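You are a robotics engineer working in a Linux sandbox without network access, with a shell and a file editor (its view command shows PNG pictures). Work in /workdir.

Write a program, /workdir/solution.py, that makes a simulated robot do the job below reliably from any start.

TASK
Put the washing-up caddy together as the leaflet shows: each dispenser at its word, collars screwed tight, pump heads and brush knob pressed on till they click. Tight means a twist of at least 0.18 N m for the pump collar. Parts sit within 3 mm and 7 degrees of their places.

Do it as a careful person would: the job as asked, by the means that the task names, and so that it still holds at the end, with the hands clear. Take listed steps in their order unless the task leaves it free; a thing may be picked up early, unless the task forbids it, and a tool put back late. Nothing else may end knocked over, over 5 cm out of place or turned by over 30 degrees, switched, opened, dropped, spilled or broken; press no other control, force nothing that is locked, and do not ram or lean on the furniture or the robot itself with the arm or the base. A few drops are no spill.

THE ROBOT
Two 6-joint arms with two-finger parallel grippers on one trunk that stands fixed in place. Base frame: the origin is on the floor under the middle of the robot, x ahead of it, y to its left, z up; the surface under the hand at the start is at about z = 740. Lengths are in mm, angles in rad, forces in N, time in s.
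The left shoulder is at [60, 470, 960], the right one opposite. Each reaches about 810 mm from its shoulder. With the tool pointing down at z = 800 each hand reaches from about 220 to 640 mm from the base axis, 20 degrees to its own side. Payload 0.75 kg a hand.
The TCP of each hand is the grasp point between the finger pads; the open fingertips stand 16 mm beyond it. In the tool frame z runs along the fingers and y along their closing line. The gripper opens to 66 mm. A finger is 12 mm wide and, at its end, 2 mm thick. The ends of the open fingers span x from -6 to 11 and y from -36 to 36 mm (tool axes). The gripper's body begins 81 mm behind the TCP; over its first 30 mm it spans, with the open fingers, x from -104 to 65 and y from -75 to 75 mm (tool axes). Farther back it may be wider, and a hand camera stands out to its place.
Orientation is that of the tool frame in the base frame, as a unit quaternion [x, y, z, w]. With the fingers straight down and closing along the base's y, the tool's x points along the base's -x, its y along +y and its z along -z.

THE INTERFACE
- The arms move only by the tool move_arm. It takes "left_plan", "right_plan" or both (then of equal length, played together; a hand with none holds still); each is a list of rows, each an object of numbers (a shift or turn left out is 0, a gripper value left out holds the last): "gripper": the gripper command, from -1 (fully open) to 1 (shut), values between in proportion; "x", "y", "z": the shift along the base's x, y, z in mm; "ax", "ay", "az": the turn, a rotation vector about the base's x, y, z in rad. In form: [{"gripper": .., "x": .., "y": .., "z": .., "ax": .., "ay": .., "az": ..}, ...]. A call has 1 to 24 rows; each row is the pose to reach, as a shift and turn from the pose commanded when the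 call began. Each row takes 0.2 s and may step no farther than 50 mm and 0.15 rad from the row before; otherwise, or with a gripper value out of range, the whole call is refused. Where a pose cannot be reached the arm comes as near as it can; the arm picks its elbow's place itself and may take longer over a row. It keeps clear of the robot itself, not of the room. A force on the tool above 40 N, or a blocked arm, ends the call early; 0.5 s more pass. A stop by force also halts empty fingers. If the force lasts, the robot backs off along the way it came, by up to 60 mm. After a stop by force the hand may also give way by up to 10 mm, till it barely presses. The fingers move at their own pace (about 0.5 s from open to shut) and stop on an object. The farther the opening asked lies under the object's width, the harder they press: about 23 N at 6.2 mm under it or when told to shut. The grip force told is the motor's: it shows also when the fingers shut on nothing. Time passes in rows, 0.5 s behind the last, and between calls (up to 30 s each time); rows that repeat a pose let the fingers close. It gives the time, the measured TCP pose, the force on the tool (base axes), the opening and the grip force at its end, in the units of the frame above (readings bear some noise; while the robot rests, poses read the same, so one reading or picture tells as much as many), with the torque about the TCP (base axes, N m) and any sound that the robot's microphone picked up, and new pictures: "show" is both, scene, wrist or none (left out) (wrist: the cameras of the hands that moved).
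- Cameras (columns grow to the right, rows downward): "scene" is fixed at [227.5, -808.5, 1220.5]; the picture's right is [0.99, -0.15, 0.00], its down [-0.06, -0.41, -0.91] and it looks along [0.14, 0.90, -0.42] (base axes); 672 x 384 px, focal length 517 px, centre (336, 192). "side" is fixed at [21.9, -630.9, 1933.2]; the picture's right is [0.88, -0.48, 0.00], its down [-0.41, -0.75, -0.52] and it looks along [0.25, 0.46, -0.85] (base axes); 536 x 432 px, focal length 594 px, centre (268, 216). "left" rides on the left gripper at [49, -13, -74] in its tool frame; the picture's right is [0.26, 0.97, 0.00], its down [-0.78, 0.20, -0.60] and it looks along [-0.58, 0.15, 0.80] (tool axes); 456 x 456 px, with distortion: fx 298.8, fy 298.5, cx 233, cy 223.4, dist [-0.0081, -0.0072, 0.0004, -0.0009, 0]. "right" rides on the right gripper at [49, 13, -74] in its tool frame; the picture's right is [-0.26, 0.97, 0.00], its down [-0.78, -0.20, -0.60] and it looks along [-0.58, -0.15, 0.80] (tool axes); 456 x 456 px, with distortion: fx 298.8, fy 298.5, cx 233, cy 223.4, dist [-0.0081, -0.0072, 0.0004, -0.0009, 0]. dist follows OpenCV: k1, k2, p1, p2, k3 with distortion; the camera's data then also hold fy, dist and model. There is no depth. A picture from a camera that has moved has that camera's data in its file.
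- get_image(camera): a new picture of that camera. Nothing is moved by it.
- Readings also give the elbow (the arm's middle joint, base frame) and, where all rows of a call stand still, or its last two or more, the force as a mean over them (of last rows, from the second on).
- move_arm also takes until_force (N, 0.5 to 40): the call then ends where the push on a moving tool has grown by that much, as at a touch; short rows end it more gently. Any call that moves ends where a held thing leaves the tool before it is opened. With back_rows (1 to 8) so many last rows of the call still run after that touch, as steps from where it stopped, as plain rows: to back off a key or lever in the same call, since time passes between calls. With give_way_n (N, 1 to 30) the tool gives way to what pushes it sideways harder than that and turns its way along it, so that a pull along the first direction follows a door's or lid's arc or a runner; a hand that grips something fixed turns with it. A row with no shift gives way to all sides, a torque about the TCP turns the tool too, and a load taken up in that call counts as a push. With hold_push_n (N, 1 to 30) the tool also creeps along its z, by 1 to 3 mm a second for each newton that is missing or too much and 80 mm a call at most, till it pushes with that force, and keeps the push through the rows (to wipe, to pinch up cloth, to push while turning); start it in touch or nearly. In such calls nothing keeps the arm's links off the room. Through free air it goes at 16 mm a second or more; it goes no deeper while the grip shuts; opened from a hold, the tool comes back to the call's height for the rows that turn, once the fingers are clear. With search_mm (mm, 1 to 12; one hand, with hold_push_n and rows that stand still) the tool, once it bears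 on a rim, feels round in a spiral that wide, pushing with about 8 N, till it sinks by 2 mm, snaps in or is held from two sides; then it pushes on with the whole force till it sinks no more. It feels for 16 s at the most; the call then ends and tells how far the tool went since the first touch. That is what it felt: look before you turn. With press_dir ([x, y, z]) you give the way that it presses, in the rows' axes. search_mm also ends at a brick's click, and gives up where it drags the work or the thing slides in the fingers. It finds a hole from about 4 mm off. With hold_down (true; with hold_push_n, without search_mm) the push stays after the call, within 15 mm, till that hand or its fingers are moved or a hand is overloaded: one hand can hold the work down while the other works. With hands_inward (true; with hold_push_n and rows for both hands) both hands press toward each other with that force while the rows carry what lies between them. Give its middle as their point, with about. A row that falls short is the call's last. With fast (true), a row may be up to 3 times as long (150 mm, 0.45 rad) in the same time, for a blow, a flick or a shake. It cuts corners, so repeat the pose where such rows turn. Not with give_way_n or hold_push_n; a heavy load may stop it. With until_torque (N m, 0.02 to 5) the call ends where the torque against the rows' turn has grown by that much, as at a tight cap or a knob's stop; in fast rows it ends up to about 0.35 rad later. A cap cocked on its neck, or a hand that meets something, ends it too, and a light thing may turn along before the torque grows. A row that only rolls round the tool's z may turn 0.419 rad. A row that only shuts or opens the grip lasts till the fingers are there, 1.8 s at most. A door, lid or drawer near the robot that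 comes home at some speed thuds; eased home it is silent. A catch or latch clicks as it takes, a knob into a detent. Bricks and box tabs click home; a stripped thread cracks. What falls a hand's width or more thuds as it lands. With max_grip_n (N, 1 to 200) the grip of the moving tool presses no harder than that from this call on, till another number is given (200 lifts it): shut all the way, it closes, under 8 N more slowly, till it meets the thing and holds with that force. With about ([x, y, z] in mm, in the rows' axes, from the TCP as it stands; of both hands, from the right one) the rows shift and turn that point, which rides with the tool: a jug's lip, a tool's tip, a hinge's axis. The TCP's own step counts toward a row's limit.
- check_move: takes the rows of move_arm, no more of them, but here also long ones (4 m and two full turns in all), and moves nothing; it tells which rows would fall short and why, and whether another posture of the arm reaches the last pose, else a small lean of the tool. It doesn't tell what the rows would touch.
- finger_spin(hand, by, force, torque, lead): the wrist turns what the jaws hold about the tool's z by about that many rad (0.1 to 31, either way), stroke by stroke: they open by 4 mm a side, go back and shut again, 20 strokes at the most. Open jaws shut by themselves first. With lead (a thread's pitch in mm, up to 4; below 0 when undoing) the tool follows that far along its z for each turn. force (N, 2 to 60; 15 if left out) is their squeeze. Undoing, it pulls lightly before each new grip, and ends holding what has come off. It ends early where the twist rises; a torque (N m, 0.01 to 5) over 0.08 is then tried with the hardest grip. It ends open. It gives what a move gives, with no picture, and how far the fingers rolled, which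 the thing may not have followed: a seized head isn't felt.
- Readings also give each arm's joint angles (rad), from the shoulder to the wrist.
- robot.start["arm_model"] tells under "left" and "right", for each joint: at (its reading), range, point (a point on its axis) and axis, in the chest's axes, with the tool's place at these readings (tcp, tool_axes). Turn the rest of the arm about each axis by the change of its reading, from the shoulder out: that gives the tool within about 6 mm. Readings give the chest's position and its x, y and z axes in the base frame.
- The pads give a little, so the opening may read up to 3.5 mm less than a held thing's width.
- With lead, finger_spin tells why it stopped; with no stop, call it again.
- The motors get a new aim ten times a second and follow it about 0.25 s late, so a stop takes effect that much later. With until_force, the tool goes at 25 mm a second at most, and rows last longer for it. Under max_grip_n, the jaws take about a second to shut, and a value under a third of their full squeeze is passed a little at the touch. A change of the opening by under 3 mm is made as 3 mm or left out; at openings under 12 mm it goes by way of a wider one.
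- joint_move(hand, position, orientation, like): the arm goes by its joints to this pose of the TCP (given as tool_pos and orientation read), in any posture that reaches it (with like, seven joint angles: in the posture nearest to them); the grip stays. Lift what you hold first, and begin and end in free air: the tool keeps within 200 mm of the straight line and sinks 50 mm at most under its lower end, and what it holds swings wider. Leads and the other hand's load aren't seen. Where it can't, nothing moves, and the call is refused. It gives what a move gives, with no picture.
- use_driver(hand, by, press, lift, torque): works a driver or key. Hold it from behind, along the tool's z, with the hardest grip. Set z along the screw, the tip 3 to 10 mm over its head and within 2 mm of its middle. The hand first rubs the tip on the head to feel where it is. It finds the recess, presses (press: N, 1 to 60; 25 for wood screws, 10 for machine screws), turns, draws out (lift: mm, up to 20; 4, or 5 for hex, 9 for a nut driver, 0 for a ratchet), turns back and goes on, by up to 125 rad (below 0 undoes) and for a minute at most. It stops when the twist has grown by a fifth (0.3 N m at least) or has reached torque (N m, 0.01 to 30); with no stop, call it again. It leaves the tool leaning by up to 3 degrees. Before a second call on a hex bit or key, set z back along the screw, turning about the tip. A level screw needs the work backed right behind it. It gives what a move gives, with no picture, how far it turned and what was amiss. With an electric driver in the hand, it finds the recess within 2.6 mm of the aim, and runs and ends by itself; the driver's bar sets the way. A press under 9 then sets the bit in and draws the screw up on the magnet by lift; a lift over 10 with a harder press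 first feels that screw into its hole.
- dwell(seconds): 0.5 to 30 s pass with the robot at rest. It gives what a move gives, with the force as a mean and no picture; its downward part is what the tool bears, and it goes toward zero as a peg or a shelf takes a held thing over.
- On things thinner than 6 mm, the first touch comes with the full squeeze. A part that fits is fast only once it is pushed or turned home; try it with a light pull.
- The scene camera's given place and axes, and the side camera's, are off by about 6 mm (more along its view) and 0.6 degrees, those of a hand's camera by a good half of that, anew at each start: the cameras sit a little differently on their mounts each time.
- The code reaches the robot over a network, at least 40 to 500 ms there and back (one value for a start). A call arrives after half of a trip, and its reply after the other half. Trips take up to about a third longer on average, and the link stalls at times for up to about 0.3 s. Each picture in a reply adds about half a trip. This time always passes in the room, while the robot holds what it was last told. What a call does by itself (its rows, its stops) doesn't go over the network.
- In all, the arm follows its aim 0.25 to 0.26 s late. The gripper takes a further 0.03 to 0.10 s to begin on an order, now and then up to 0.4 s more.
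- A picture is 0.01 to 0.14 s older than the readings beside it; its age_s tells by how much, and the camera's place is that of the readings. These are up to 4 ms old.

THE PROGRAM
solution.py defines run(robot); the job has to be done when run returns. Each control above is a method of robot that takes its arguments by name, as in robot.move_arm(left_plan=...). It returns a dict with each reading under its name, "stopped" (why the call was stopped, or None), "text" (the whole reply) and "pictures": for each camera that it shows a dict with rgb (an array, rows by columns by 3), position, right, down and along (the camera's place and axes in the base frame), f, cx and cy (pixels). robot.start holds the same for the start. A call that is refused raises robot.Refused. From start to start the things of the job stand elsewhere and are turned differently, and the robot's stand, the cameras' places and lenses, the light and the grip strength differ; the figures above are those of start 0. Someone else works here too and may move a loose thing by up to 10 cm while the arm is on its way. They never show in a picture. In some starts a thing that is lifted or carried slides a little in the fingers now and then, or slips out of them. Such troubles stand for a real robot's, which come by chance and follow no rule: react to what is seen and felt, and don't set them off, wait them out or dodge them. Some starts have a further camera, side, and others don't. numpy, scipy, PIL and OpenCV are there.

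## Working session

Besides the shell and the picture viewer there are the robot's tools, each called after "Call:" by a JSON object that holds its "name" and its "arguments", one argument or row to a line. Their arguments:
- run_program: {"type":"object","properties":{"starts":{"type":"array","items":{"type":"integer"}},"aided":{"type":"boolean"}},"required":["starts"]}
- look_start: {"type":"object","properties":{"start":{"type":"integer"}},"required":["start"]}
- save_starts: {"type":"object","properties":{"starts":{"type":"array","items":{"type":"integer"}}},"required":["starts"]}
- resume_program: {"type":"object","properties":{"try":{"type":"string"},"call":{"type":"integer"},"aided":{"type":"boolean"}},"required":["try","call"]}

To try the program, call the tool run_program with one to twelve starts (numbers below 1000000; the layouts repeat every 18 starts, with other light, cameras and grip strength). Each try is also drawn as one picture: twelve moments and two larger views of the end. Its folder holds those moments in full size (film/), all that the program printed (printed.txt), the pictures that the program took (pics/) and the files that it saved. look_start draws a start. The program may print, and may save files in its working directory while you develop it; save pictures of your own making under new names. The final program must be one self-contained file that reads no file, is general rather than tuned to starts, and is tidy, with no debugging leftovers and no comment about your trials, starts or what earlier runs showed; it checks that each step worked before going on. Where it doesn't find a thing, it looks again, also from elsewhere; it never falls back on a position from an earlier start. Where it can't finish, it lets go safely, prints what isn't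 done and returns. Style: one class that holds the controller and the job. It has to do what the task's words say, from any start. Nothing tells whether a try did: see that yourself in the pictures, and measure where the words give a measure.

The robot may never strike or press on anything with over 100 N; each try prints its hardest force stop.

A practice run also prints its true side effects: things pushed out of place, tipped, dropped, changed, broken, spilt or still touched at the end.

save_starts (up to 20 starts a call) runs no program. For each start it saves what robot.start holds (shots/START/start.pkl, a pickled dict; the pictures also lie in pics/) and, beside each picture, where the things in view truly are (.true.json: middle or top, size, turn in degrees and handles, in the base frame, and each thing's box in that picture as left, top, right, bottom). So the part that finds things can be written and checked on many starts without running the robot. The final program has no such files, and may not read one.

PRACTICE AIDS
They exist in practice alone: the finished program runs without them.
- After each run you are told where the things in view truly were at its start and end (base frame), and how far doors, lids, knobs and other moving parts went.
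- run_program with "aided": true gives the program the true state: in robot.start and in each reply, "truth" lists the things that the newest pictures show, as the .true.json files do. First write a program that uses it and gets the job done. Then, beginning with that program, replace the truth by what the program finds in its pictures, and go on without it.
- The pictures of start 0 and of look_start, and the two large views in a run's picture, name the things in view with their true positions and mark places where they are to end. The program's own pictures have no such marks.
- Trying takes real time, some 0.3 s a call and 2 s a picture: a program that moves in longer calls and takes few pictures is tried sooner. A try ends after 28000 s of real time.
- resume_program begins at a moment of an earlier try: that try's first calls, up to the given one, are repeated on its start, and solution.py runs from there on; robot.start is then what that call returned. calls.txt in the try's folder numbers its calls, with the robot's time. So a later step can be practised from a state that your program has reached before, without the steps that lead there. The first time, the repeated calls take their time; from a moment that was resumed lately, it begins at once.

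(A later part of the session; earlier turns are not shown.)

```bash
cd /workdir; grep -n "snap\|see grid\|plan\|entered 0 0" runs/026_start7/log.txt | sed -n '/plan grid left/,$p' | cut -c1-110 | head -36; cat fs.py | head -70; cat t15.py
```

```text
73:plan grid left 2.7 tilt -5 slant [0. 0. 0.] spot [280.  40.] taker None
74: snap 372 left
75:  see grid [0.76] 205 [-1.05  0.36  0.87 -0.2   0.1  -0.28]
76: snap 374 left
77:  see grid [0.75] 265 [-0.23  0.35  0.53 -0.06  0.09 -0.  ]
80: snap 378 left
81:  see grid [0.74] 213 [-0.3   0.29 -0.61  0.33  0.15  0.07]
82: snap 381 left
83:  see grid [0.75] 213 [-0.02  0.01 -0.05  0.04  0.02  0.02]
85: snap 385 left
86:  see grid [0.75] 249 [ 0.12  0.12  1.33 -0.15  0.12  0.02]
87:plan grid right 1.5 tilt 10 slant [0. 0. 0.] spot None taker None
88: snap 390 right
89:  see grid [0.56 0.57 0.57] 225 [-1.22  0.39  1.09 -0.08  0.19  0.23]
90: snap 392 right
91:  see grid [0.63] 281 [-0.11 -0.23  0.37 -0.17 -0.29  0.07]
94: snap 397 right
95:  see grid [0.59 0.6  0.59] 258 [-0.28  0.08  0.21 -0.27 -0.3   0.23]
97: snap 400 right
98:  see grid [0.58 0.57 0.57] 260 [ 0.   -0.15  0.41 -0.23 -0.29 -0.24]
100: snap 402 right
101:  see grid [0.58 0.57 0.58] 260 [ 0.04 -0.    0.23 -0.04 -0.28 -0.21]
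104: snap 404 right
105:  see grid [0.61 0.59 0.6 ] 263 [-0.08  0.01  0.11 -0.07 -0.05 -0.11]
108:  entered 0 0 [ 1.37 -1.44  0.13 -0.24  0.24 -0.39]
110: snap 411 right
111:  see grid [0.57 0.57 0.57] 262 [ 0.03  0.08  0.11 -0.01 -0.14 -0.05]
114: snap 415 right
115:  see grid [0.58 0.58 0.58] 261 [-0.03  0.03 -0.01 -0.02  0.05 -0.  ]
118: snap 417 right
119:  see grid [0.59 0.6  0.59] 261 [-0.02  0.05  0.05  0.    0.   -0.01]
124: snap 423 right
125:  see grid [0.61 0.6  0.6 ] 263 [ 0.02  0.01 -0.03 -0.04 -0.06 -0.04]
128: snap 427 right
129:  see grid [0.59 0.61 0.61] 262 [-0.01  0.04 -0.01  0.02  0.04  0.04]
132: snap 429 right
# generic refinement of a shape's dimensions over saved close-ups
from off import *
class Quiet(CaddyJob): pass
def gather(runs,kind,maxd=260,every=1,least=30):
    out=[]
    for run in runs:
        R=runlog(run)
        for n in sorted(int(os.path.basename(f)[:-4]) for f in glob.glob(f'runs/{run}/st/*.pkl'))[::every]:
            J,v=state(run,n,R,Quiet)
            if v is None: continue
            ps=[p for p in J.known() if p.kind is KINDS[kind] and length(J.sighted(v,[p])[0][1][:3,3])<maxd]
            if not ps: continue
            for p in [J.held(v.hand)]*bool(J.held(v.hand)): J.recognise(v,p)
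            for p in ps:
                if J.recognise(v,p):
                    J.stir(p,1.5); f=J.match(v,p)
                    if f and f.count>=least and f.quality>0.4:
                        frame,own=J.locate(p,v); sl=adjoint(inverse(frame))@(own-J.locate(J.cameras[v.hand],v)[1])
                        out.append(Record(tag=(run,n,p.name),v=v,frame=J.sighted(v,[p])[0][1],screens=J.screens(v,p),spread=sl@J.spread@sl.T+np.diag([.02]*3+[1e-5]*3)))
    return out
def score(S,shape):
    F=[fit_outline(s.v,shape,s.frame,s.screens,s.spread,np.zeros(6),[(2,1.5,1),(1,.7,.6)]) for s in S]
    return np.average([f.quality for f in F],weights=[np.sqrt(f.count)+1e-9 for f in F])
def refine(S,make,par,steps=(0.5,0.25,0.12),fixed=()):
    best=score(S,make(**par)); print(len(S),'views',best)
    for st in steps:
        for k in par:
            if k in fixed: continue
            for d in (st,-st):
                moved=False
                while True:
                    q=dict(par); q[k]+=d; s=score(S,make(**q))
                    if s>best+3e-4: best,par,moved=s,q,True
                    else: break
                if moved: break
        print(round(best,3),{k:round(v,2) for k,v in par.items()},flush=True)
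    return par
from fs import *
if sys.argv[1]=='pump':
    S=gather(['016_start0','017_start0','018_start0','021_start0'],'pump',170,1,60)[::2]
    refine(S,lambda rt,lb,rb,rf,tf,rs,top,ch,rc:mesh([lathe([(0,-98),(rt,-98),(rt,-lb),(rb,-lb),(rb,0),(rf,0),(rf,tf),(rs,tf),(rs,top-ch),(rs-rc,top),(0,top)],sides=24)],40),
      dict(rt=2.5,lb=37,rb=7.7,rf=11.4,tf=3,rs=6,top=37,ch=1,rc=1),fixed=('top',))
else:
    S=gather(['015_start0','016_start0','017_start0'],'bottle',230,1,50)
    refine(S,lambda h,bv,rn,ri,ch,a:mesh([box(a,a,0,h,bevel=bv),lathe([(rn,h),(rn,108-ch),(rn-ch,108),(ri,108),(ri,h+.1)])],40),dict(h=90.6,bv=3.1,rn=12,ri=8.8,ch=.5,a=25),fixed=('a',))
    refine(S,lambda h,bv,rn,ri,ch,a:mesh([box(a,a,0,h,bevel=bv),lathe([(rn,h),(rn,108-ch),(rn-ch,108),(ri,108),(ri,h+.1)])],62),dict(h=90.6,bv=3.1,rn=12,ri=8.8,ch=.5,a=25),fixed=('a',))
```

```bash
cd /workdir && ls && wc -l src/*.py && cat src/a_geometry.py src/b_shapes.py
```

```text
_resume.py
build.sh
dev.py
e1.py
e2.py
e3.py
e4.py
e5.py
e6.py
fit1.py
fit2.py
fit3.py
fit4.py
fit5.py
fit6.py
fit7.py
fit8.py
fs.py
job.py
kin.py
lay.py
lg.sh
log.txt
mk.sh
off.py
pics
res.py
runs
sect.py
shots
show.py
show2.py
shp.py
solution.py
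src
src_old_a
src_old_b
start0
sub.py
t1.py
t10.py
t11.py
t12.py
t13.py
t14.py
t15.py
t16.py
t17.py
t18.py
t2.py
t3.py
t4.py
t5.py
t6.py
t7.py
t8.py
t9.py
tools.py
v
vis.py
x1.py
x2.py
x3.py
x4.py
xc.py
xlib.py
  183 src/a_geometry.py
  283 src/b_shapes.py
  212 src/c_pictures.py
  301 src/d_sense.py
  158 src/e_move.py
  174 src/f_plan.py
   82 src/g_look.py
  316 src/h_handle.py
 1709 total
"""Puts the washing-up caddy together as its leaflet shows.

The outlines of the parts are fitted to the pictures of the hand cameras. One Kalman filter
holds the places of all parts and the errors of both arms, so every look also calibrates the
arm that takes it. Lengths are in mm, angles in rad; a pose is a 4 x 4 matrix.
"""
from contextlib import contextmanager
from functools import lru_cache
from types import SimpleNamespace as Record

import cv2
import numpy as np
from scipy.spatial.transform import Rotation

cv2.setNumThreads(1)

TABLE = 740.0
HANDS = ("left", "right")
OTHER = {"left": "right", "right": "left"}
SIDE = {"left": 1, "right": -1}


# ---------------------------------------------------------------- poses

def pose(shift=(0, 0, 0), turn=(0, 0, 0)):
    """The pose, or stack of poses, with this shift and rotation vector."""
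    shift, turn = np.broadcast_arrays(np.asarray(shift, float), np.asarray(turn, float))
    out = np.tile(np.eye(4), shift.shape[:-1] + (1, 1))
    matrices = Rotation.from_rotvec(turn.reshape(-1, 3).copy()).as_matrix()
    out[..., :3, :3] = matrices.reshape(shift.shape + (3,))
    out[..., :3, 3] = shift
    return out


def spin(axis, angle):
    """A turn, or stack of turns, about the x (0), y (1) or z (2) axis."""
    out = np.tile(np.eye(4), np.shape(angle) + (1, 1))
    i, j = (axis + 1) % 3, (axis + 2) % 3
    out[..., i, i] = out[..., j, j] = np.cos(angle)
    out[..., j, i], out[..., i, j] = np.sin(angle), -np.sin(angle)
    return out


def twist(step):
    return pose(step[..., :3], step[..., 3:])


def untwist(frame):
    return np.r_[frame[:3, 3], Rotation.from_matrix(frame[:3, :3]).as_rotvec()]


def inverse(frame):
    return np.linalg.inv(frame)


def carry(frame, points):
    """Points, given in a frame, as seen from outside it."""
    points = np.asarray(points, float)
    if frame.ndim == 2:
        return points @ frame[:3, :3].T + frame[:3, 3]
    return points @ frame[..., :3, :3].swapaxes(-1, -2) + frame[..., None, :3, 3]


def adjoint(frame):
    """Maps a small motion, given in a frame, to the same motion as seen from outside it."""
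    turn = frame[:3, :3]
    return np.block([[turn, np.cross(frame[:3, 3], turn.T).T], [np.zeros((3, 3)), turn]])


def raised(frame, height):
    return pose([0, 0, height]) @ frame


def heading(frame):
    return np.arctan2(frame[1, 0], frame[0, 0])


def azimuth_of(tool):
    return np.arctan2(-tool[0, 1], tool[1, 1])


def lean(frame):
    return np.arccos(np.clip(frame[2, 2], -1, 1))


def upright(frame, height=TABLE):
    return pose([frame[0, 3], frame[1, 3], height], [0, 0, heading(frame)])


def length(vectors):
    return np.linalg.norm(vectors, axis=-1)


def unit(vectors):
    return vectors / np.maximum(length(vectors), 1e-9)[..., None]


def wrap(angle, period=2 * np.pi):
    return (angle + period / 2) % period - period / 2


def pointing(place, azimuth, tilt=0):
    """A tool pose: fingers down, camera looking toward the azimuth, fingertips tilted that way."""
    return pose(place) @ spin(2, azimuth) @ spin(1, np.pi - tilt)


# ---------------------------------------------------------------- the arms

SHOULDER = {hand: np.array([60.0, 470.0 * SIDE[hand], 960.0]) for hand in HANDS}
UPPER_ARM, FOREARM, TOOL = np.array([59.55, 0, 300.0]), 300.0, 199.8
JOINTS = [0, 1, 3, 4, 5, 6]
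JOINT_LOW = np.array([-3.0, -1.7, 0.42, -2.0, 0.1, -2.95])
JOINT_HIGH = np.array([3.0, 1.215, 2.9, 2.0, 2.1, 2.95])
JOINT_MARGIN = np.array([0.06, 0.025, 0.06, 0.06, 0.06, 0.06])
FRICTION = np.array([2.7, 13.0, 8.0, 1.7, 2.3, 4.5]) / 1000
STIFFNESS = np.array([300, 320, 350, 60, 100, 10]) * 1000.0
LINKS = pose([[0, 0, 0], [0, 0, 0], UPPER_ARM, [0, 0, FOREARM], [0, 0, 0], [0, 0, 0], [0, 0, TOOL]])
AXES = (2, 1, 1, 2, 1, 2)


def senses(hand):
    return np.array([-SIDE[hand] if axis == 2 else 1 for axis in AXES])


def chain(hand, joints):
    """The frames of the six joints and of the tool."""
    frames, frame = [], pose(SHOULDER[hand])
    for link, axis, angle in zip(LINKS, AXES, np.moveaxis(joints * senses(hand), -1, 0)):
        frame = frame @ link @ spin(axis, angle)
        frames.append(frame)
    return frames + [frame @ LINKS[6]]


def forward(hand, joints):
    return chain(hand, joints)[-1]


def jacobian(hand, joints, point):
    """How each joint shifts a point that rides on the tool, and how it turns the tool."""
    frames = chain(hand, joints)
    axes = np.array([frame[:3, axis] for frame, axis in zip(frames, AXES)]) * senses(hand)[:, None]
    return np.c_[np.cross(axes, [point - frame[:3, 3] for frame in frames[:6]]), axes].T


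def backward(hand, tool):
    """The joints for a tool pose or a stack of them; NaN where it is out of reach."""
    wrist = tool[..., :3, 3] - TOOL * tool[..., :3, 2] - SHOULDER[hand]
    upper, crook = length(UPPER_ARM), np.arctan2(UPPER_ARM[0], UPPER_ARM[2])
    cosine = (length(wrist) ** 2 - upper ** 2 - FOREARM ** 2) / (2 * upper * FOREARM)
    bend = np.where(abs(cosine) <= 1, np.arccos(np.clip(cosine, -1, 1)), np.nan)
    waist = np.arctan2(wrist[..., 1], wrist[..., 0])
    shoulder = (np.arctan2(length(wrist[..., :2]), wrist[..., 2]) - crook
                - np.arctan2(FOREARM * np.sin(bend), upper + FOREARM * np.cos(bend)))
    rest = spin(1, -shoulder - bend - crook) @ spin(2, -waist) @ tool
    joints = [waist, shoulder, bend + crook, np.arctan2(rest[..., 1, 2], rest[..., 0, 2]),
              np.arccos(np.clip(rest[..., 2, 2], -1, 1)), np.arctan2(rest[..., 2, 1], -rest[..., 2, 0])]
    return np.stack(joints, -1) * senses(hand)


def read_joints(hand, reading):
    """The joint angles, refined by the finer readings of the tool and the elbow."""
    joints = np.array(reading[hand + "_joint angles"])[JOINTS]
    frames = chain(hand, joints)
    tool, elbow = frames[6], frames[2][:3, 3]
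    turn = Rotation.from_quat(reading[hand + "_orientation"]) * Rotation.from_matrix(tool[:3, :3]).inv()
    slopes = np.vstack([jacobian(hand, joints, tool[:3, 3]),
                        jacobian(hand, joints, elbow)[:3] * [1, 1, 0, 0, 0, 0], np.eye(6)])
    misses = np.r_[reading[hand + "_tool_pos"] - tool[:3, 3], turn.as_rotvec(),
                   reading[hand + "_elbow"] - elbow, np.zeros(6)]
    noise = np.repeat([0.07, 0.0006, 0.3, 0.0006], [3, 3, 3, 6])
    return joints + np.linalg.lstsq(slopes / noise[:, None], misses / noise, rcond=None)[0]


def sag(hand, joints):
    """How far the joints sink from their aim under the arm's weight."""
    frames = chain(hand, joints)
    ahead = frames[0][..., :2, 0]
    elbow, wrist = (((frames[i][..., :2, 3] - SHOULDER[hand][:2]) * ahead).sum(-1) for i in (2, 3))
    out = np.zeros(np.shape(joints))
    out[..., 1], out[..., 2], out[..., 4] = 4.2e-5 * elbow + 2.4e-5 * wrist, 1e-5 * (wrist - elbow), 0.005
    return out


# ---------------------------------------------------------------- shapes

def lathe(profile, x=0, sides=32):
    """Rings of points round an upright axis, from (radius, height) pairs."""
    angles = np.arange(sides) * 2 * np.pi / sides
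    circle = np.c_[np.cos(angles), np.sin(angles)] * (1 + (np.pi / sides) ** 2 / 3)
    return np.array([np.c_[circle * radius + [x, 0], np.full(sides, z)] for radius, z in profile])


def prism(profile, x=0, y=0, bevel=0):
    """Rectangular rings of points, from (half length, half width, height) triples."""
    rings = []
    for a, b, z in profile:
        cut = min(bevel, a, b)
        half = np.array([(a, b - cut), (a - cut, b), (cut - a, b), (-a, b - cut)] if bevel else [(a, b), (-a, b)])
        rings.append(np.c_[np.r_[half, -half] + [x, y], np.full(2 * len(half), z)])
    return np.array(rings)


def box(a, b, low, high, y=0, bevel=0):
    sides = [(a - bevel, b - bevel, low), (a, b, low + bevel), (a, b, high - bevel), (a - bevel, b - bevel, high)]
    return prism([(0, 0, low)] + (sides if bevel else sides[1:3]) + [(0, 0, high)], 0, y, bevel)


def well(x, a, b, top):
    rim = [(4, 10.3), (4, top - 1.7), (3.2, top), (0, top - 3.6), (0, 10.3)]
    return prism([(a + out, b + out, z) for out, z in rim], x)


def mesh(lofts, crease=62):
    """Faces and edges over stacks of rings; an edge sharper than the crease shows as a line."""
    corners, faces, edges, sides = [], [], [], []
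    for loft in lofts:
        rings, count = loft.shape[:2]
        first_corner, first_face = sum(map(len, corners)), sum(map(len, faces))
        ring, place = np.mgrid[:rings - 1, :count]
        here, beside = ring * count + place, ring * count + (place + 1) % count
        corners.append(loft.reshape(-1, 3))
        faces.append(first_corner + np.dstack([here, beside, beside + count, here + count]).reshape(-1, 4))
        edges.append(first_corner + np.r_[np.dstack([beside, beside + count]),
                                          np.dstack([here, beside])[1:]].reshape(-1, 2))
        sides.append(first_face + np.r_[np.dstack([here, beside]),
                                        np.dstack([here, here - count])[1:]].reshape(-1, 2))
    corners, faces, edges, sides = map(np.concatenate, (corners, faces, edges, sides))
    quads, ends = corners[faces], corners[edges]
    spans = np.cross(quads[:, 2] - quads[:, 0], quads[:, 3] - quads[:, 1])
    normals = unit(spans)
    fold = (normals[sides[:, 0]] * normals[sides[:, 1]]).sum(1)
    real = (fold < 0.9999) & (length(normals[sides]).min(1) > 0.5) & (length(ends[:, 0] - ends[:, 1]) > 1e-3)
    middle = (corners.min(0) + corners.max(0)) / 2
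    return Record(quads=quads, normals=normals, levels=(normals * quads.mean(1)).sum(1), ends=ends[real],
                  sides=sides[real], sharp=fold[real] < np.cos(np.radians(crease)), areas=length(spans) / 2,
                  middle=middle, radius=length(corners - middle).max())


def outline(shape, eye, step):
    """Points and directions along the edges that face the eye, about one step of angle apart."""
    facing = (shape.normals @ eye > shape.levels)[shape.sides].sum(1)
    start, end = shape.ends[(facing == 1) | ((facing == 2) & shape.sharp)].swapaxes(0, 1)
    sight = (start + end) / 2 - eye
    spans = length(np.cross(end - start, sight)) / length(sight) ** 2
    passed = np.cumsum(spans)
    marks = np.arange(step / 2, spans.sum(), step)
    edge = np.searchsorted(passed[:-1], marks)
    along = (end - start)[edge]
    return end[edge] - along * ((passed[edge] - marks) / spans[edge])[:, None], unit(along)


def hides(shape, frame, points):
    """Which of the points a shape hides; all is given as seen from the camera."""
    hidden = np.zeros(len(points), bool)
    near = length(np.cross(unit(points), carry(frame, shape.middle))) < shape.radius
    if near.any():
        back = inverse(frame)
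        eye, local = back[:3, 3], carry(back, points[near])
        front = shape.normals @ eye > shape.levels
        behind = local @ shape.normals[front].T < shape.levels[front] - 0.3
        quads = shape.quads[front] - eye
        for wall in np.cross(quads, np.roll(quads, -1, 1)).swapaxes(0, 1):
            behind &= (local - eye) @ wall.T <= 1e-3
        hidden[near] = behind.any(1)
    return hidden


def slab(a, b, low, high, x=0, y=0):
    """A box to keep clear of: middle, half sizes and the radius of its upright edges."""
    return [x, y, (low + high) / 2, a, b, (high - low) / 2, 0]


def drum(radius, low, high, x=0):
    return [x, 0, (low + high) / 2, radius, radius, (high - low) / 2, radius]


def walls(x, a, b, top):
    return [solid for sign in (-1, 1) for solid in (slab(2, b + 4, 10, top, x + sign * (a + 2)),
                                                    slab(a + 4, 2, 10, top, x, sign * (b + 2)))]


def gaps(solids, points):
    """The distance of each point from the nearest of the solids; below zero inside."""
    over = abs(points[..., None, :] - solids[:, :3]) - solids[:, 3:6]
    flat = over[..., :2] + solids[:, 6:]
    across = length(np.maximum(flat, 0)) + np.minimum(flat.max(-1), 0) - solids[:, 6]
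    outside = np.hypot(np.maximum(across, 0), np.maximum(over[..., 2], 0))
    return (outside + np.minimum(np.maximum(across, over[..., 2]), 0)).min(-1)


def skin(solids, step):
    """Points spread over the surfaces of the solids."""
    points = []
    for solid in np.array(solids, float):
        axes = [np.linspace(-1, 1, int(np.ceil(2 * half / step)) + 1) for half in solid[3:6]]
        grid = np.stack(np.meshgrid(*axes), -1).reshape(-1, 3)
        grid = grid[abs(grid).max(1) == 1]
        if solid[6]:
            grid[:, :2] = unit(grid[:, :2]) * abs(grid[:, :2]).max(1, keepdims=True)
        points.append(solid[:3] + grid * solid[3:6])
    return np.concatenate(points)


def finger_loft(sign):
    sections = [(0, 0, 18, 18, -80), (-22, 22, 9.5, 29, -80), (-22, 33.4, 7.6, 29, -61),
                (-22.8, 33.4, 6.7, 28.2, -51.7), (-20.75, 19.2, 5.3, 25.2, -37.9),
                (-1.73, 8.23, 0.1, 1.76, 16), (3, 3, 1, 1, 16)]
    loft = np.array([[(near, outer, z), (far, outer, z), (far, inner, z), (near, inner, z)]
                     for far, near, inner, outer, z in sections])
    return loft[:, ::sign] * [1, sign, 1]


@lru_cache(64)
def finger_pair(opening):
    return Record(shape=mesh([finger_loft(sign) + [0, sign * opening / 2, 0] for sign in (1, -1)], 180))


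FINGER_SKIN = np.concatenate([np.linspace(finger_loft(1)[5], finger_loft(1)[4], 10).reshape(-1, 3),
                              np.linspace(finger_loft(1)[3], finger_loft(1)[1], 4).reshape(-1, 3), [[3, 1.8, 16]]])
GRIPPER = np.array([slab(30, 75, -118, -81), slab(30, 26, -150, -92, -74), slab(14, 24, -92, -65, 51),
                    slab(34, 32, -235, -118)])
GRIPPER_SKIN = skin(GRIPPER, 22)
PAD = np.array([3.0, 0, 8])
ROUND = 24
NOTCH = 2 * np.pi / ROUND
NOTCHES = spin(2, np.arange(ROUND) * NOTCH)
TILTS = np.radians(np.arange(-30, 66, 5))


def hand_skin(opening):
    """Points on the gripper, and the room that each needs round it."""
    finger = FINGER_SKIN + [0, opening / 2, 0]
    return np.r_[finger, finger * [1, -1, 1], GRIPPER_SKIN], np.repeat([0, 7], [2 * len(finger), len(GRIPPER_SKIN)])


def sort(lofts, solids, rims, turns, grips=(), crease=62, swing=np.pi, apart=(7, 7), doubt=2.5, play=14,
         skews=(0,), rolls=(0,)):
    """A kind of part: its looks, its bulk, the level rims that show from above, its symmetry and its grips.

    A grip is (point, width, closing); it closes along the part's x or y axis, or any way. The
    grasps are the tool's poses on the part, by slant, grip, azimuth and tilt. In all slants but
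    the first the fingers, wider than the part by the play, meet it skewed or rolled by some
    notches, and turn it square as they close.
    """
    solids = np.array(solids, float)
    towers = solids + np.array([0, 0, -100, 0, 0, 100, 0])
    slants = [(skew, roll) for skew in skews for roll in rolls]
    grasps = np.zeros((len(slants), len(grips), ROUND, len(TILTS), 4, 4))
    handicaps = np.full(grasps.shape[:4], np.inf)
    for slant, grip in np.ndindex(grasps.shape[:2]):
        (skew, roll), (point, width, closing) = slants[slant], grips[grip]
        level = pose(point) @ NOTCHES[:, None] @ spin(2, skew * NOTCH) @ spin(0, roll * NOTCH)
        grasps[slant, grip] = level @ pointing([0, 0, 0], 0, TILTS) @ pose(-PAD)
        square = (abs(NOTCHES[:, "xyz".find(closing), 1]) > 0.999) | (not closing)
        points, padding = hand_skin(min(width + play, 66))
        free = (gaps(towers, carry(grasps[slant, grip, square], points)) - padding).min(-1) > 2
        handicaps[slant, grip, square] = np.where(free, 0.7 * abs(skew) + 2 * abs(roll), np.inf)
    return Record(shape=mesh(lofts, crease), solids=solids, towers=towers, skin=skin(solids, 14), rims=rims,
                  turns=turns, swing=swing / turns, apart=apart, doubt=doubt, play=play,
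                  grasps=grasps, handicaps=handicaps, widths=[grip[1] for grip in grips])


def ring(radius, z, x=0):
    return lathe([(radius, z)], x, 24)[0]


def frame_of(a, b, z, x=0, y=0):
    return prism([(a, b, z)], x, y)[0]


GRID_BARS = np.linspace(-34.4, 34.4, 8)
KINDS = {
    "base": sort(
        [prism([(139.5, 45.7, 0), (139.5, 45.7, 9), (138.2, 44.4, 10.3), (0, 0, 10.3)]),
         well(-108.1, 25.6, 25.6, 31), well(-42.1, 25.6, 25.6, 31), well(33.65, 33.8, 37.8, 41.1),
         lathe([(32.3, 10.3), (32.3, 18.2), (28.3, 18.2), (28.3, 10.3)], 105.8)],
        [slab(140, 46, 0, 10), drum(32.3, 10, 18, 105.8)]
        + walls(-108, 25.6, 25.6, 31) + walls(-42, 25.6, 25.6, 31) + walls(33.7, 33.8, 37.8, 41),
        [frame_of(139.5, 45.7, 10), frame_of(28, 28, 31, -108), frame_of(28, 28, 31, -42),
         frame_of(36, 40, 41, 33.7), ring(30, 18, 106)], 1, crease=60),
    "leaflet": sort(
        [carry(spin(1, 0.5), box(0.3, 210, 0, 298))],
        [slab(30, 215, 0, z + 20, 0.55 * z + 29) for z in range(0, 260, 20)],
        [np.array([[0, -210, 1], [0, 210, 1]])], 1, swing=0.3, apart=(7, 61), doubt=35),
    "block": sort([box(27.8, 59.8, 0, 72)], [slab(28, 60, 0, 72)], [frame_of(28, 60, 72)], 2),
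    "bottle": sort(
        [box(25, 25, 0, 90.4, bevel=3.1), lathe([(12, 90.4), (12, 107), (11, 108), (9.4, 108), (9.4, 90.5)])],
        [slab(25, 25, 0, 90.5), drum(12, 90, 108)], [frame_of(24, 24, 90), ring(9, 108), ring(12, 108)], 4,
        [((0, 0, 103.5), 24, ""), ((0, 0, 80), 50, "x"), ((0, 0, 80), 50, "y")]),
    "pump": sort(
        [lathe([(0, -98), (2.3, -98), (2.3, -34), (8, -34), (8, 0), (11.4, 0), (11.4, 3.1), (5.8, 3.1),
                (5.8, 36), (4.8, 37), (0, 37)], sides=24)],
        [drum(2.3, -98, -34), drum(8, -34, 0), drum(11.4, 0, 3), drum(5.8, 3, 37)],
        [ring(5.7, 37), ring(11.4, 3)], ROUND, [((0, 0, 24), 12, ""), ((0, 0, -20), 16, "")], crease=40),
    "collar": sort([lathe([(0, 0), (16, 0), (16, 15.7), (15.05, 17), (6.6, 17), (6.6, 16.9)])],
                   [drum(16, 0, 17)], [ring(15, 17), ring(6.6, 17), ring(6.6, 17)], ROUND, [((0, 0, 11), 32, "")],
                   crease=50),
    "head": sort(
        [lathe([(0, 0), (10.4, 0), (10.4, 18.6), (9.35, 20), (0, 20)], sides=24), box(3.65, 13, 14, 19.1, -21.5, 0.8)],
        [drum(10.3, 0, 20), slab(3.7, 13, 14, 19, 0, -21.5)], [ring(10, 19), frame_of(3.6, 12, 19, 0, -22.5)], 1,
        [((0, 0, 12), 21, "")], crease=50),
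    "grid": sort(
        [box(33, 2.6, 0, 5.6, y) for y in (-34.4, 34.4)] + [box(2, 35.4, 5, 41.9), box(4.95, 13.8, 41.1, 56, bevel=1.2)],
        [slab(33, 37, 0, 5.6), slab(2, 35.5, 5, 42), slab(5, 14, 41, 56)],
        [frame_of(33, 2.6, 5, 0, y) for y in GRID_BARS] + [frame_of(5, 14, 56), frame_of(2, 35, 42)], 2,
        [((0, 0, 51), 10, "x"), ((0, 0, 52), 27.6, "y")], doubt=5),
    "bar": sort([box(12.5, 35, 0, 54, bevel=2.2)], [slab(12.5, 35, 0, 54)], [frame_of(12, 34.5, 53)], 2,
                [((0, y, 47), 25, "x") for y in (-24, 0, 24)], play=36, skews=(0, -1, 1, -2, 2), rolls=(0, -1, 1)),
    "dish": sort([lathe([(0, 0), (28, 0), (28, 24), (22.7, 24), (22.7, 6.7), (0, 6.7)])],
                 [drum(28, 0, 24)], [ring(28, 24), ring(22.7, 24)], ROUND, [((0, 0, 19), 56, "")]),
    "brush": sort(
        [lathe([(0, 0), (20.6, 0), (20.6, 21.5), (22, 21.5), (22, 34.7), (4.9, 34.7), (4.9, 48), (0, 48)])],
        [drum(20.6, 0, 21), drum(22, 21, 35), drum(5, 35, 48)], [ring(22, 35), ring(4.9, 48)], ROUND,
        [((0, 0, 31), 44, "")]),
    "knob": sort([lathe([(0, 0), (11.3, 0), (11.3, 15.3), (16, 15.8), (16, 26.8), (10.95, 32), (0, 32)])],
                 [drum(11.3, 0, 15), drum(16, 15, 32)], [ring(11, 32), ring(16, 27)], ROUND,
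                 [((0, 0, 26), 32, "")], crease=30, play=18, rolls=(0, -1, 1)),
}

# Each part's kind, and its lightness, redness and blueness compared with the table.
PARTS = {
    "base": ("base", -0.55, -0.02, 0.04),
    "leaflet": ("leaflet", 0.25, 0.06, -0.12),
    "pump block": ("block", 0, 0.17, -0.21),
    "DISH dispenser": ("bottle", -0.25, -0.27, -0.29),
    "HANDS dispenser": ("bottle", 0.18, 0.07, -0.13),
    "soap": ("bar", -0.06, -0.28, 0.31),
    "brush": ("brush", 0.03, 0.16, -0.24),
    "knob": ("knob", -0.48, 0.55, -0.09),
    "grid": ("grid", 0.05, 0.02, -0.01),
    "dish": ("dish", 0.09, 0.02, -0.02),
    "pumice": ("bar", 0.15, 0.02, -0.04),
    "first head": ("head", -0.6, 0, 0.02),
    "second head": ("head", -0.6, 0, 0.02),
    "first collar": ("collar", -0.08, 0.03, -0.04),
    "second collar": ("collar", -0.08, 0.03, -0.04),
    "first pump": ("pump", 0.08, 0.02, -0.02),
    "second pump": ("pump", 0.08, 0.02, -0.02),
}


def step(part, host, seat, mouths, finish=None, play=8):
    """A part goes to a seat on its host.

    On the way down it has to be aimed at each of the mouths: (its height over the seat, the
    level on the part that enters there). The fingers let go of it with the play.
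    """
    return Record(part=part, host=host, seat=pose(seat), mouths=mouths, finish=finish, play=play)


STEPS = [
    step("DISH dispenser", "base", (-108.1, 0, 10.3), [(21, 0)]),
    step("HANDS dispenser", "base", (-42.1, 0, 10.3), [(21, 0)]),
    step("first pump", "DISH dispenser", (0, 0, 108), [(98, -98), (34, -34)]),
    step("second pump", "HANDS dispenser", (0, 0, 108), [(98, -98), (34, -34)]),
    step("first collar", "first pump", (0, 0, -4.4), [(41, 8), (24, 17)], "screw"),
    step("second collar", "second pump", (0, 0, -4.4), [(41, 8), (24, 17)], "screw"),
    step("first head", "first pump", (0, 0, 27), [(10, 0)], "press"),
    step("second head", "second pump", (0, 0, 27), [(10, 0)], "press"),
    step("grid", "base", (33.65, 0, 10.3), [(31, 0)]),
    step("pumice", "base", (14.6, 0, 15.9), [(50, 0), (4, 0)], play=6),
    step("soap", "base", (52.7, 0, 15.9), [(50, 0), (4, 0)], play=6),
    step("dish", "base", (105.8, 0, 10.3), [(8, 0)]),
    step("brush", "dish", (0, 0, 6.7), [(17, 0)]),
    step("knob", "brush", (0, 0, 34.7), [(13, 0)], "press"),
]
```

```bash
cd /workdir && cat src/c_pictures.py
```

```text
# ---------------------------------------------------------------- pictures

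def make_view(picture, hand, joints, opening):
    logs = np.log(picture["rgb"].astype(np.float32) + 30)
    return Record(hand=hand, joints=joints, opening=opening, logs=cv2.GaussianBlur(logs, (0, 0), 0.7), fields={},
                  focal=np.array([picture["f"], picture.get("fy", picture["f"])]),
                  centre=np.array([picture["cx"], picture["cy"]]) - 0.5, dist=np.array(picture.get("dist", [0] * 5)).tolist())


def silhouette(views):
    """One view in which the fingers, which stay put in all the views, are black on white."""
    logs = np.median([view.logs for view in views], 0).mean(2)
    level = np.median(logs[:len(logs) // 3])
    return Record(**dict(vars(views[0]), logs=np.dstack([np.clip(logs, level - 0.5, level - 0.1)] * 3), fields={}))


def project(view, points):
    depth = np.maximum(points[..., 2], 1)
    x, y = points[..., 0] / depth, points[..., 1] / depth
    k1, k2, p1, p2, k3 = view.dist
    out = np.minimum(x * x + y * y, 2)
    gain = 1 + out * (k1 + out * (k2 + out * k3))
    return np.stack([x * gain + 2 * p1 * x * y + p2 * (out + 2 * x * x),
                     y * gain + 2 * p2 * x * y + p1 * (out + 2 * y * y)], -1) * view.focal + view.centre


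def in_picture(view, pixels):
    return ((pixels > 3) & (pixels < np.array(view.logs.shape[1::-1]) - 4)).all(-1)


def pick_up(image, pixels, border=cv2.BORDER_REPLICATE):
    """The image's values at a two-dimensional array of pixels."""
    return cv2.remap(image, pixels.astype(np.float32), None, cv2.INTER_LINEAR, borderMode=border)


def edge_field(view, blur):
    """At each pixel the strength of the edge, as a vector at twice the angle of its normal."""
    if 0 not in view.fields:
        dx, dy = cv2.Sobel(view.logs, -1, 1, 0) / 8, cv2.Sobel(view.logs, -1, 0, 1) / 8
        field = np.dstack([(dx * dx - dy * dy).mean(2), (2 * dx * dy).mean(2)])
        strength = np.maximum(np.sqrt(length(field)) - 0.004, 0)
        view.fields[0] = unit(field) * (strength / (strength + 0.02))[..., None]
    if blur not in view.fields:
        field = view.fields[0]
        view.fields[blur] = cv2.GaussianBlur(field, (0, 0), blur) - 0.7 * cv2.GaussianBlur(field, (0, 0), 3 * blur + 2)
    return view.fields[blur]


def doubled(normals):
    return np.stack([normals[..., 0] ** 2 - normals[..., 1] ** 2, 2 * normals[..., 0] * normals[..., 1]], -1)


def trace(view, shape, frame, screens, step=4):
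    """The visible marks on a shape's outline: place, pixel, normal, and how a motion shifts them along it."""
    local, along = outline(shape, inverse(frame)[:3, 3], step / view.focal[0])
    points = carry(frame, local)
    kept = np.flatnonzero(in_picture(view, project(view, points)) & (points[:, 2] > 10))
    for screen in screens:
        if len(kept):
            kept = kept[~hides(*screen, points[kept])]
    local, points = local[kept], points[kept]
    pixels = project(view, points)
    normals = unit(project(view, carry(frame, local + 0.1 * along[kept])) - pixels)[:, ::-1] * [1, -1]
    across = normals * view.focal / points[:, 2:]
    pull = np.c_[across, -(across * points[:, :2]).sum(1) / points[:, 2]] @ frame[:3, :3]
    return Record(local=local, pixels=pixels, normals=normals, slopes=np.c_[pull, np.cross(local, pull)],
                  blur=0.15 * view.focal[0] / points[:, 2])


def edges_near(view, marks, reach):
    """The offsets and weights of the picture's edges along the normal of each mark."""
    steps = np.arange(-reach - 0.5, reach + 0.6, 0.5)
    line = marks.pixels[:, None] + steps[:, None] * marks.normals[:, None]
    aside = marks.normals[:, None, ::-1] * [1.5, -1.5]
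    values = sum(pick_up(view.logs, line + k * aside) for k in (-1, 0, 1)) / 3
    rise = np.sqrt(((values[:, 2:] - values[:, :-2]) ** 2).mean(2))
    before, here, after = rise[:, :-2], rise[:, 1:-1], rise[:, 2:]
    peak = (here >= before) & (here > after) & (here > 0.012)
    offsets = steps[2:-2] + 0.25 * (before - after) / np.minimum(before - 2 * here + after, -1e-6)
    return np.where(peak, offsets, 0), np.where(peak, (here - 0.012) / (here + 0.04), 0)


def fit_outline(view, shape, frame, screens, spread, motion, rounds):
    """Fits a shape to a picture by a small motion of known covariance."""
    for widths in rounds:
        item = (shape, frame @ twist(motion))
        marks, begun = trace(view, *item, screens + [item]), motion
        if len(marks.local) < 10:
            return Record(motion=motion, quality=0, count=0)
        offsets, strengths = edges_near(view, marks, int(2.5 * widths[0]) + 2)
        for width in widths:
            shifts, slack = marks.slopes @ (motion - begun), np.hypot(width, marks.blur)
            weights = strengths * np.exp(-0.5 * ((offsets - shifts[:, None]) / slack[:, None]) ** 2)
            total = weights.sum(1)
            misses = (weights * offsets).sum(1) / np.maximum(total, 1e-9) - shifts
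            trust = total / (total + 0.03)
            weighted = marks.slopes.T * trust / (4 * slack ** 2)
            grip = weighted @ marks.slopes
            damping = np.linalg.inv(np.eye(6) + grip @ spread)
            news = damping @ weighted @ (misses + marks.slopes @ motion)
            motion = spread @ news
    return Record(motion=motion, news=news, gain=damping @ grip, count=len(marks.local),
                  quality=np.mean(trust * np.exp(-0.6 * (misses / slack) ** 2)))


def search_outline(view, marks, frame, spread, count, random):
    """Likely motions of a shape whose place is known too roughly for a direct fit."""
    chosen = np.linspace(0, len(marks.local) - 1, 80).astype(int)
    values, vectors = np.linalg.eigh(spread)
    root = vectors * np.sqrt(np.maximum(values, 0))
    scale = np.sqrt(((marks.slopes @ root) ** 2).mean(0))
    draws = 1.3 * random.standard_normal((count, 6))
    for blur, keep in ((3, count // 125 + 8), (2, count // 250 + 6), (1.2, 6), (1.2, 6)):
        pixels = project(view, carry(frame @ twist(draws @ root.T), marks.local[chosen]).astype(np.float32))
        match = pick_up(edge_field(view, blur), pixels, cv2.BORDER_CONSTANT) * doubled(marks.normals[chosen])
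        best = draws[np.argsort(0.001 * (draws ** 2).sum(1) - match.sum(2).mean(1))[:keep]]
        jitter = np.minimum(0.45 * blur / np.maximum(scale, 1e-6), 0.5)
        draws = np.r_[best, np.repeat(best, 40, 0) + jitter * random.standard_normal((40 * keep, 6))]
    apart = [best[0]]
    for draw in best:
        if all(length((draw - other) * scale) > 3 for other in apart):
            apart.append(draw)
    return [root @ draw for draw in apart[:3]]


def best_fit(view, shape, frame, screens, spread, random):
    """A shape's fit, with a search first where its place is vague. None if it is out of sight."""
    marks = trace(view, shape, frame, screens + [(shape, frame)], 3)
    if len(marks.local) < 14:
        return None
    vague = np.sqrt(np.mean((marks.slopes @ spread * marks.slopes).sum(1)))
    starts = [np.zeros(6)]
    if vague > 2.5:
        starts += search_outline(view, marks, frame, spread, int(min(25 * vague ** 2, 4000)), random)
    rounds = [(4, 3, 2), (2, 1.4, 1), (1, 0.7, 0.6)] if vague > 1.2 else [(1.5, 1.0, 0.7), (0.7, 0.6)]
    fits = [fit_outline(view, shape, frame, screens, spread, start, rounds) for start in starts]
    return max(fits, key=lambda fit: fit.quality * min(1, 1.6 * fit.count / len(marks.local)))


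def colours(view, shape, frame, screens, random):
    """The colours, as logarithms, at points spread over what shows of a shape."""
    sight = inverse(frame)[:3, 3] - shape.quads.mean(1)
    areas = np.maximum((unit(sight) * shape.normals).sum(1), 0) * shape.areas
    quads = shape.quads[random.choice(len(areas), 120, p=areas / areas.sum())]
    points = carry(frame, (quads * random.dirichlet(np.ones(4), len(quads))[..., None]).sum(1))
    shown = in_picture(view, project(view, points))
    for screen in screens + [(shape, frame)]:
        shown &= ~hides(*screen, points)
    return pick_up(view.logs, project(view, points)[None])[0, shown]


CELL = 2.0
FLOOR = np.stack(np.meshgrid(np.arange(200, 800, CELL), np.arange(-500, 600, CELL), indexing="ij"), -1)


def free_mask(view, screens):
    """Where in the picture the fingers don't block the sight."""
    mask = np.ones(view.logs.shape[:2], np.float32)
    for shape, frame in screens:
        for quad in project(view, carry(frame, shape.quads)):
            cv2.fillConvexPoly(mask, np.clip(quad, -2000, 2000).astype(np.int32), 0)
    return cv2.erode(mask, np.ones((13, 13)), borderValue=0)


def plan_view(sights, height, blur):
    """The edges of several (view, camera, mask) sights, laid on one level plane."""
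    total, weight = np.zeros(FLOOR.shape, np.float32), np.zeros(FLOOR.shape[:2], np.float32)
    plane = np.dstack([FLOOR, np.full(FLOOR.shape[:2], height)])[::4, ::4]
    for view, camera, mask in sights:
        coarse = project(view, carry(inverse(camera), plane)).astype(np.float32)
        cells = np.dstack(np.meshgrid(np.arange(FLOOR.shape[1]), np.arange(FLOOR.shape[0]))) / 4
        pixels = pick_up(coarse, cells)
        seen = pick_up(mask, pixels, cv2.BORDER_CONSTANT) > 0.5
        field = pick_up(edge_field(view, blur), pixels)[seen]
        angle = np.arctan2(field[:, 1], field[:, 0]) / 2
        normals = np.c_[np.cos(angle), np.sin(angle)]
        level = np.stack([(pick_up(slope, cells)[seen] * normals).sum(1)
                          for slope in np.gradient(coarse, axis=(0, 1))], -1)
        total[seen] += doubled(unit(level)) * length(field)[:, None]
        weight[seen] += 1
    return total / (weight[..., None] + min(len(sights) / 4, 2))


def rim_matches(kind, plane_at, area, count):
    """The upright poses within an area at which a kind's rims best match the edges on their planes."""
    points, normals = [], []
    extent = length(np.concatenate(kind.rims)[:, :2]).max()
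    for rim in kind.rims:
        ahead = np.roll(rim, -1, 0) - rim
        for corner, edge in zip(rim, ahead):
            pieces = int(np.ceil(length(edge) / max(4, extent / 9)))
            points += [corner + edge * (k + 0.5) / pieces for k in range(pieces)]
            normals += [unit(np.array([edge[1], -edge[0], 0]))] * pieces
    points, normals = np.array(points), np.array(normals)
    margin = int(extent / CELL) + 2
    planes = {z: np.pad(plane_at(TABLE + z).transpose(2, 0, 1), ((0, 0), (margin, margin), (margin, margin)))
              for z in set(points[:, 2])}
    rows, columns = FLOOR.shape[:2]
    best, best_yaw = np.full((rows, columns), -1, np.float32), np.zeros((rows, columns))
    for yaw in np.arange(-kind.swing, kind.swing, max(3.5 / extent, 0.03)) if kind.turns < ROUND else [0]:
        score = np.zeros((rows, columns), np.float32)
        cells = np.round(carry(spin(2, yaw), points)[:, :2] / CELL).astype(int) + margin
        for (i, j), z, weights in zip(cells, points[:, 2], doubled(carry(spin(2, yaw), normals)) / len(points)):
            for plane, weight in zip(planes[z], weights):
                score = cv2.scaleAdd(plane[i:i + rows, j:j + columns], weight, score)
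        best_yaw[score > best] = yaw
        best = np.maximum(best, score)
    peaks = np.argwhere(area & (best > 0) & (best == cv2.dilate(best, np.ones(kind.apart))))
    peaks = peaks[np.argsort(-best[tuple(peaks.T)])[:count]]
    return [pose([*FLOOR[i, j], TABLE], [0, 0, best_yaw[i, j]]) for i, j in peaks]
```

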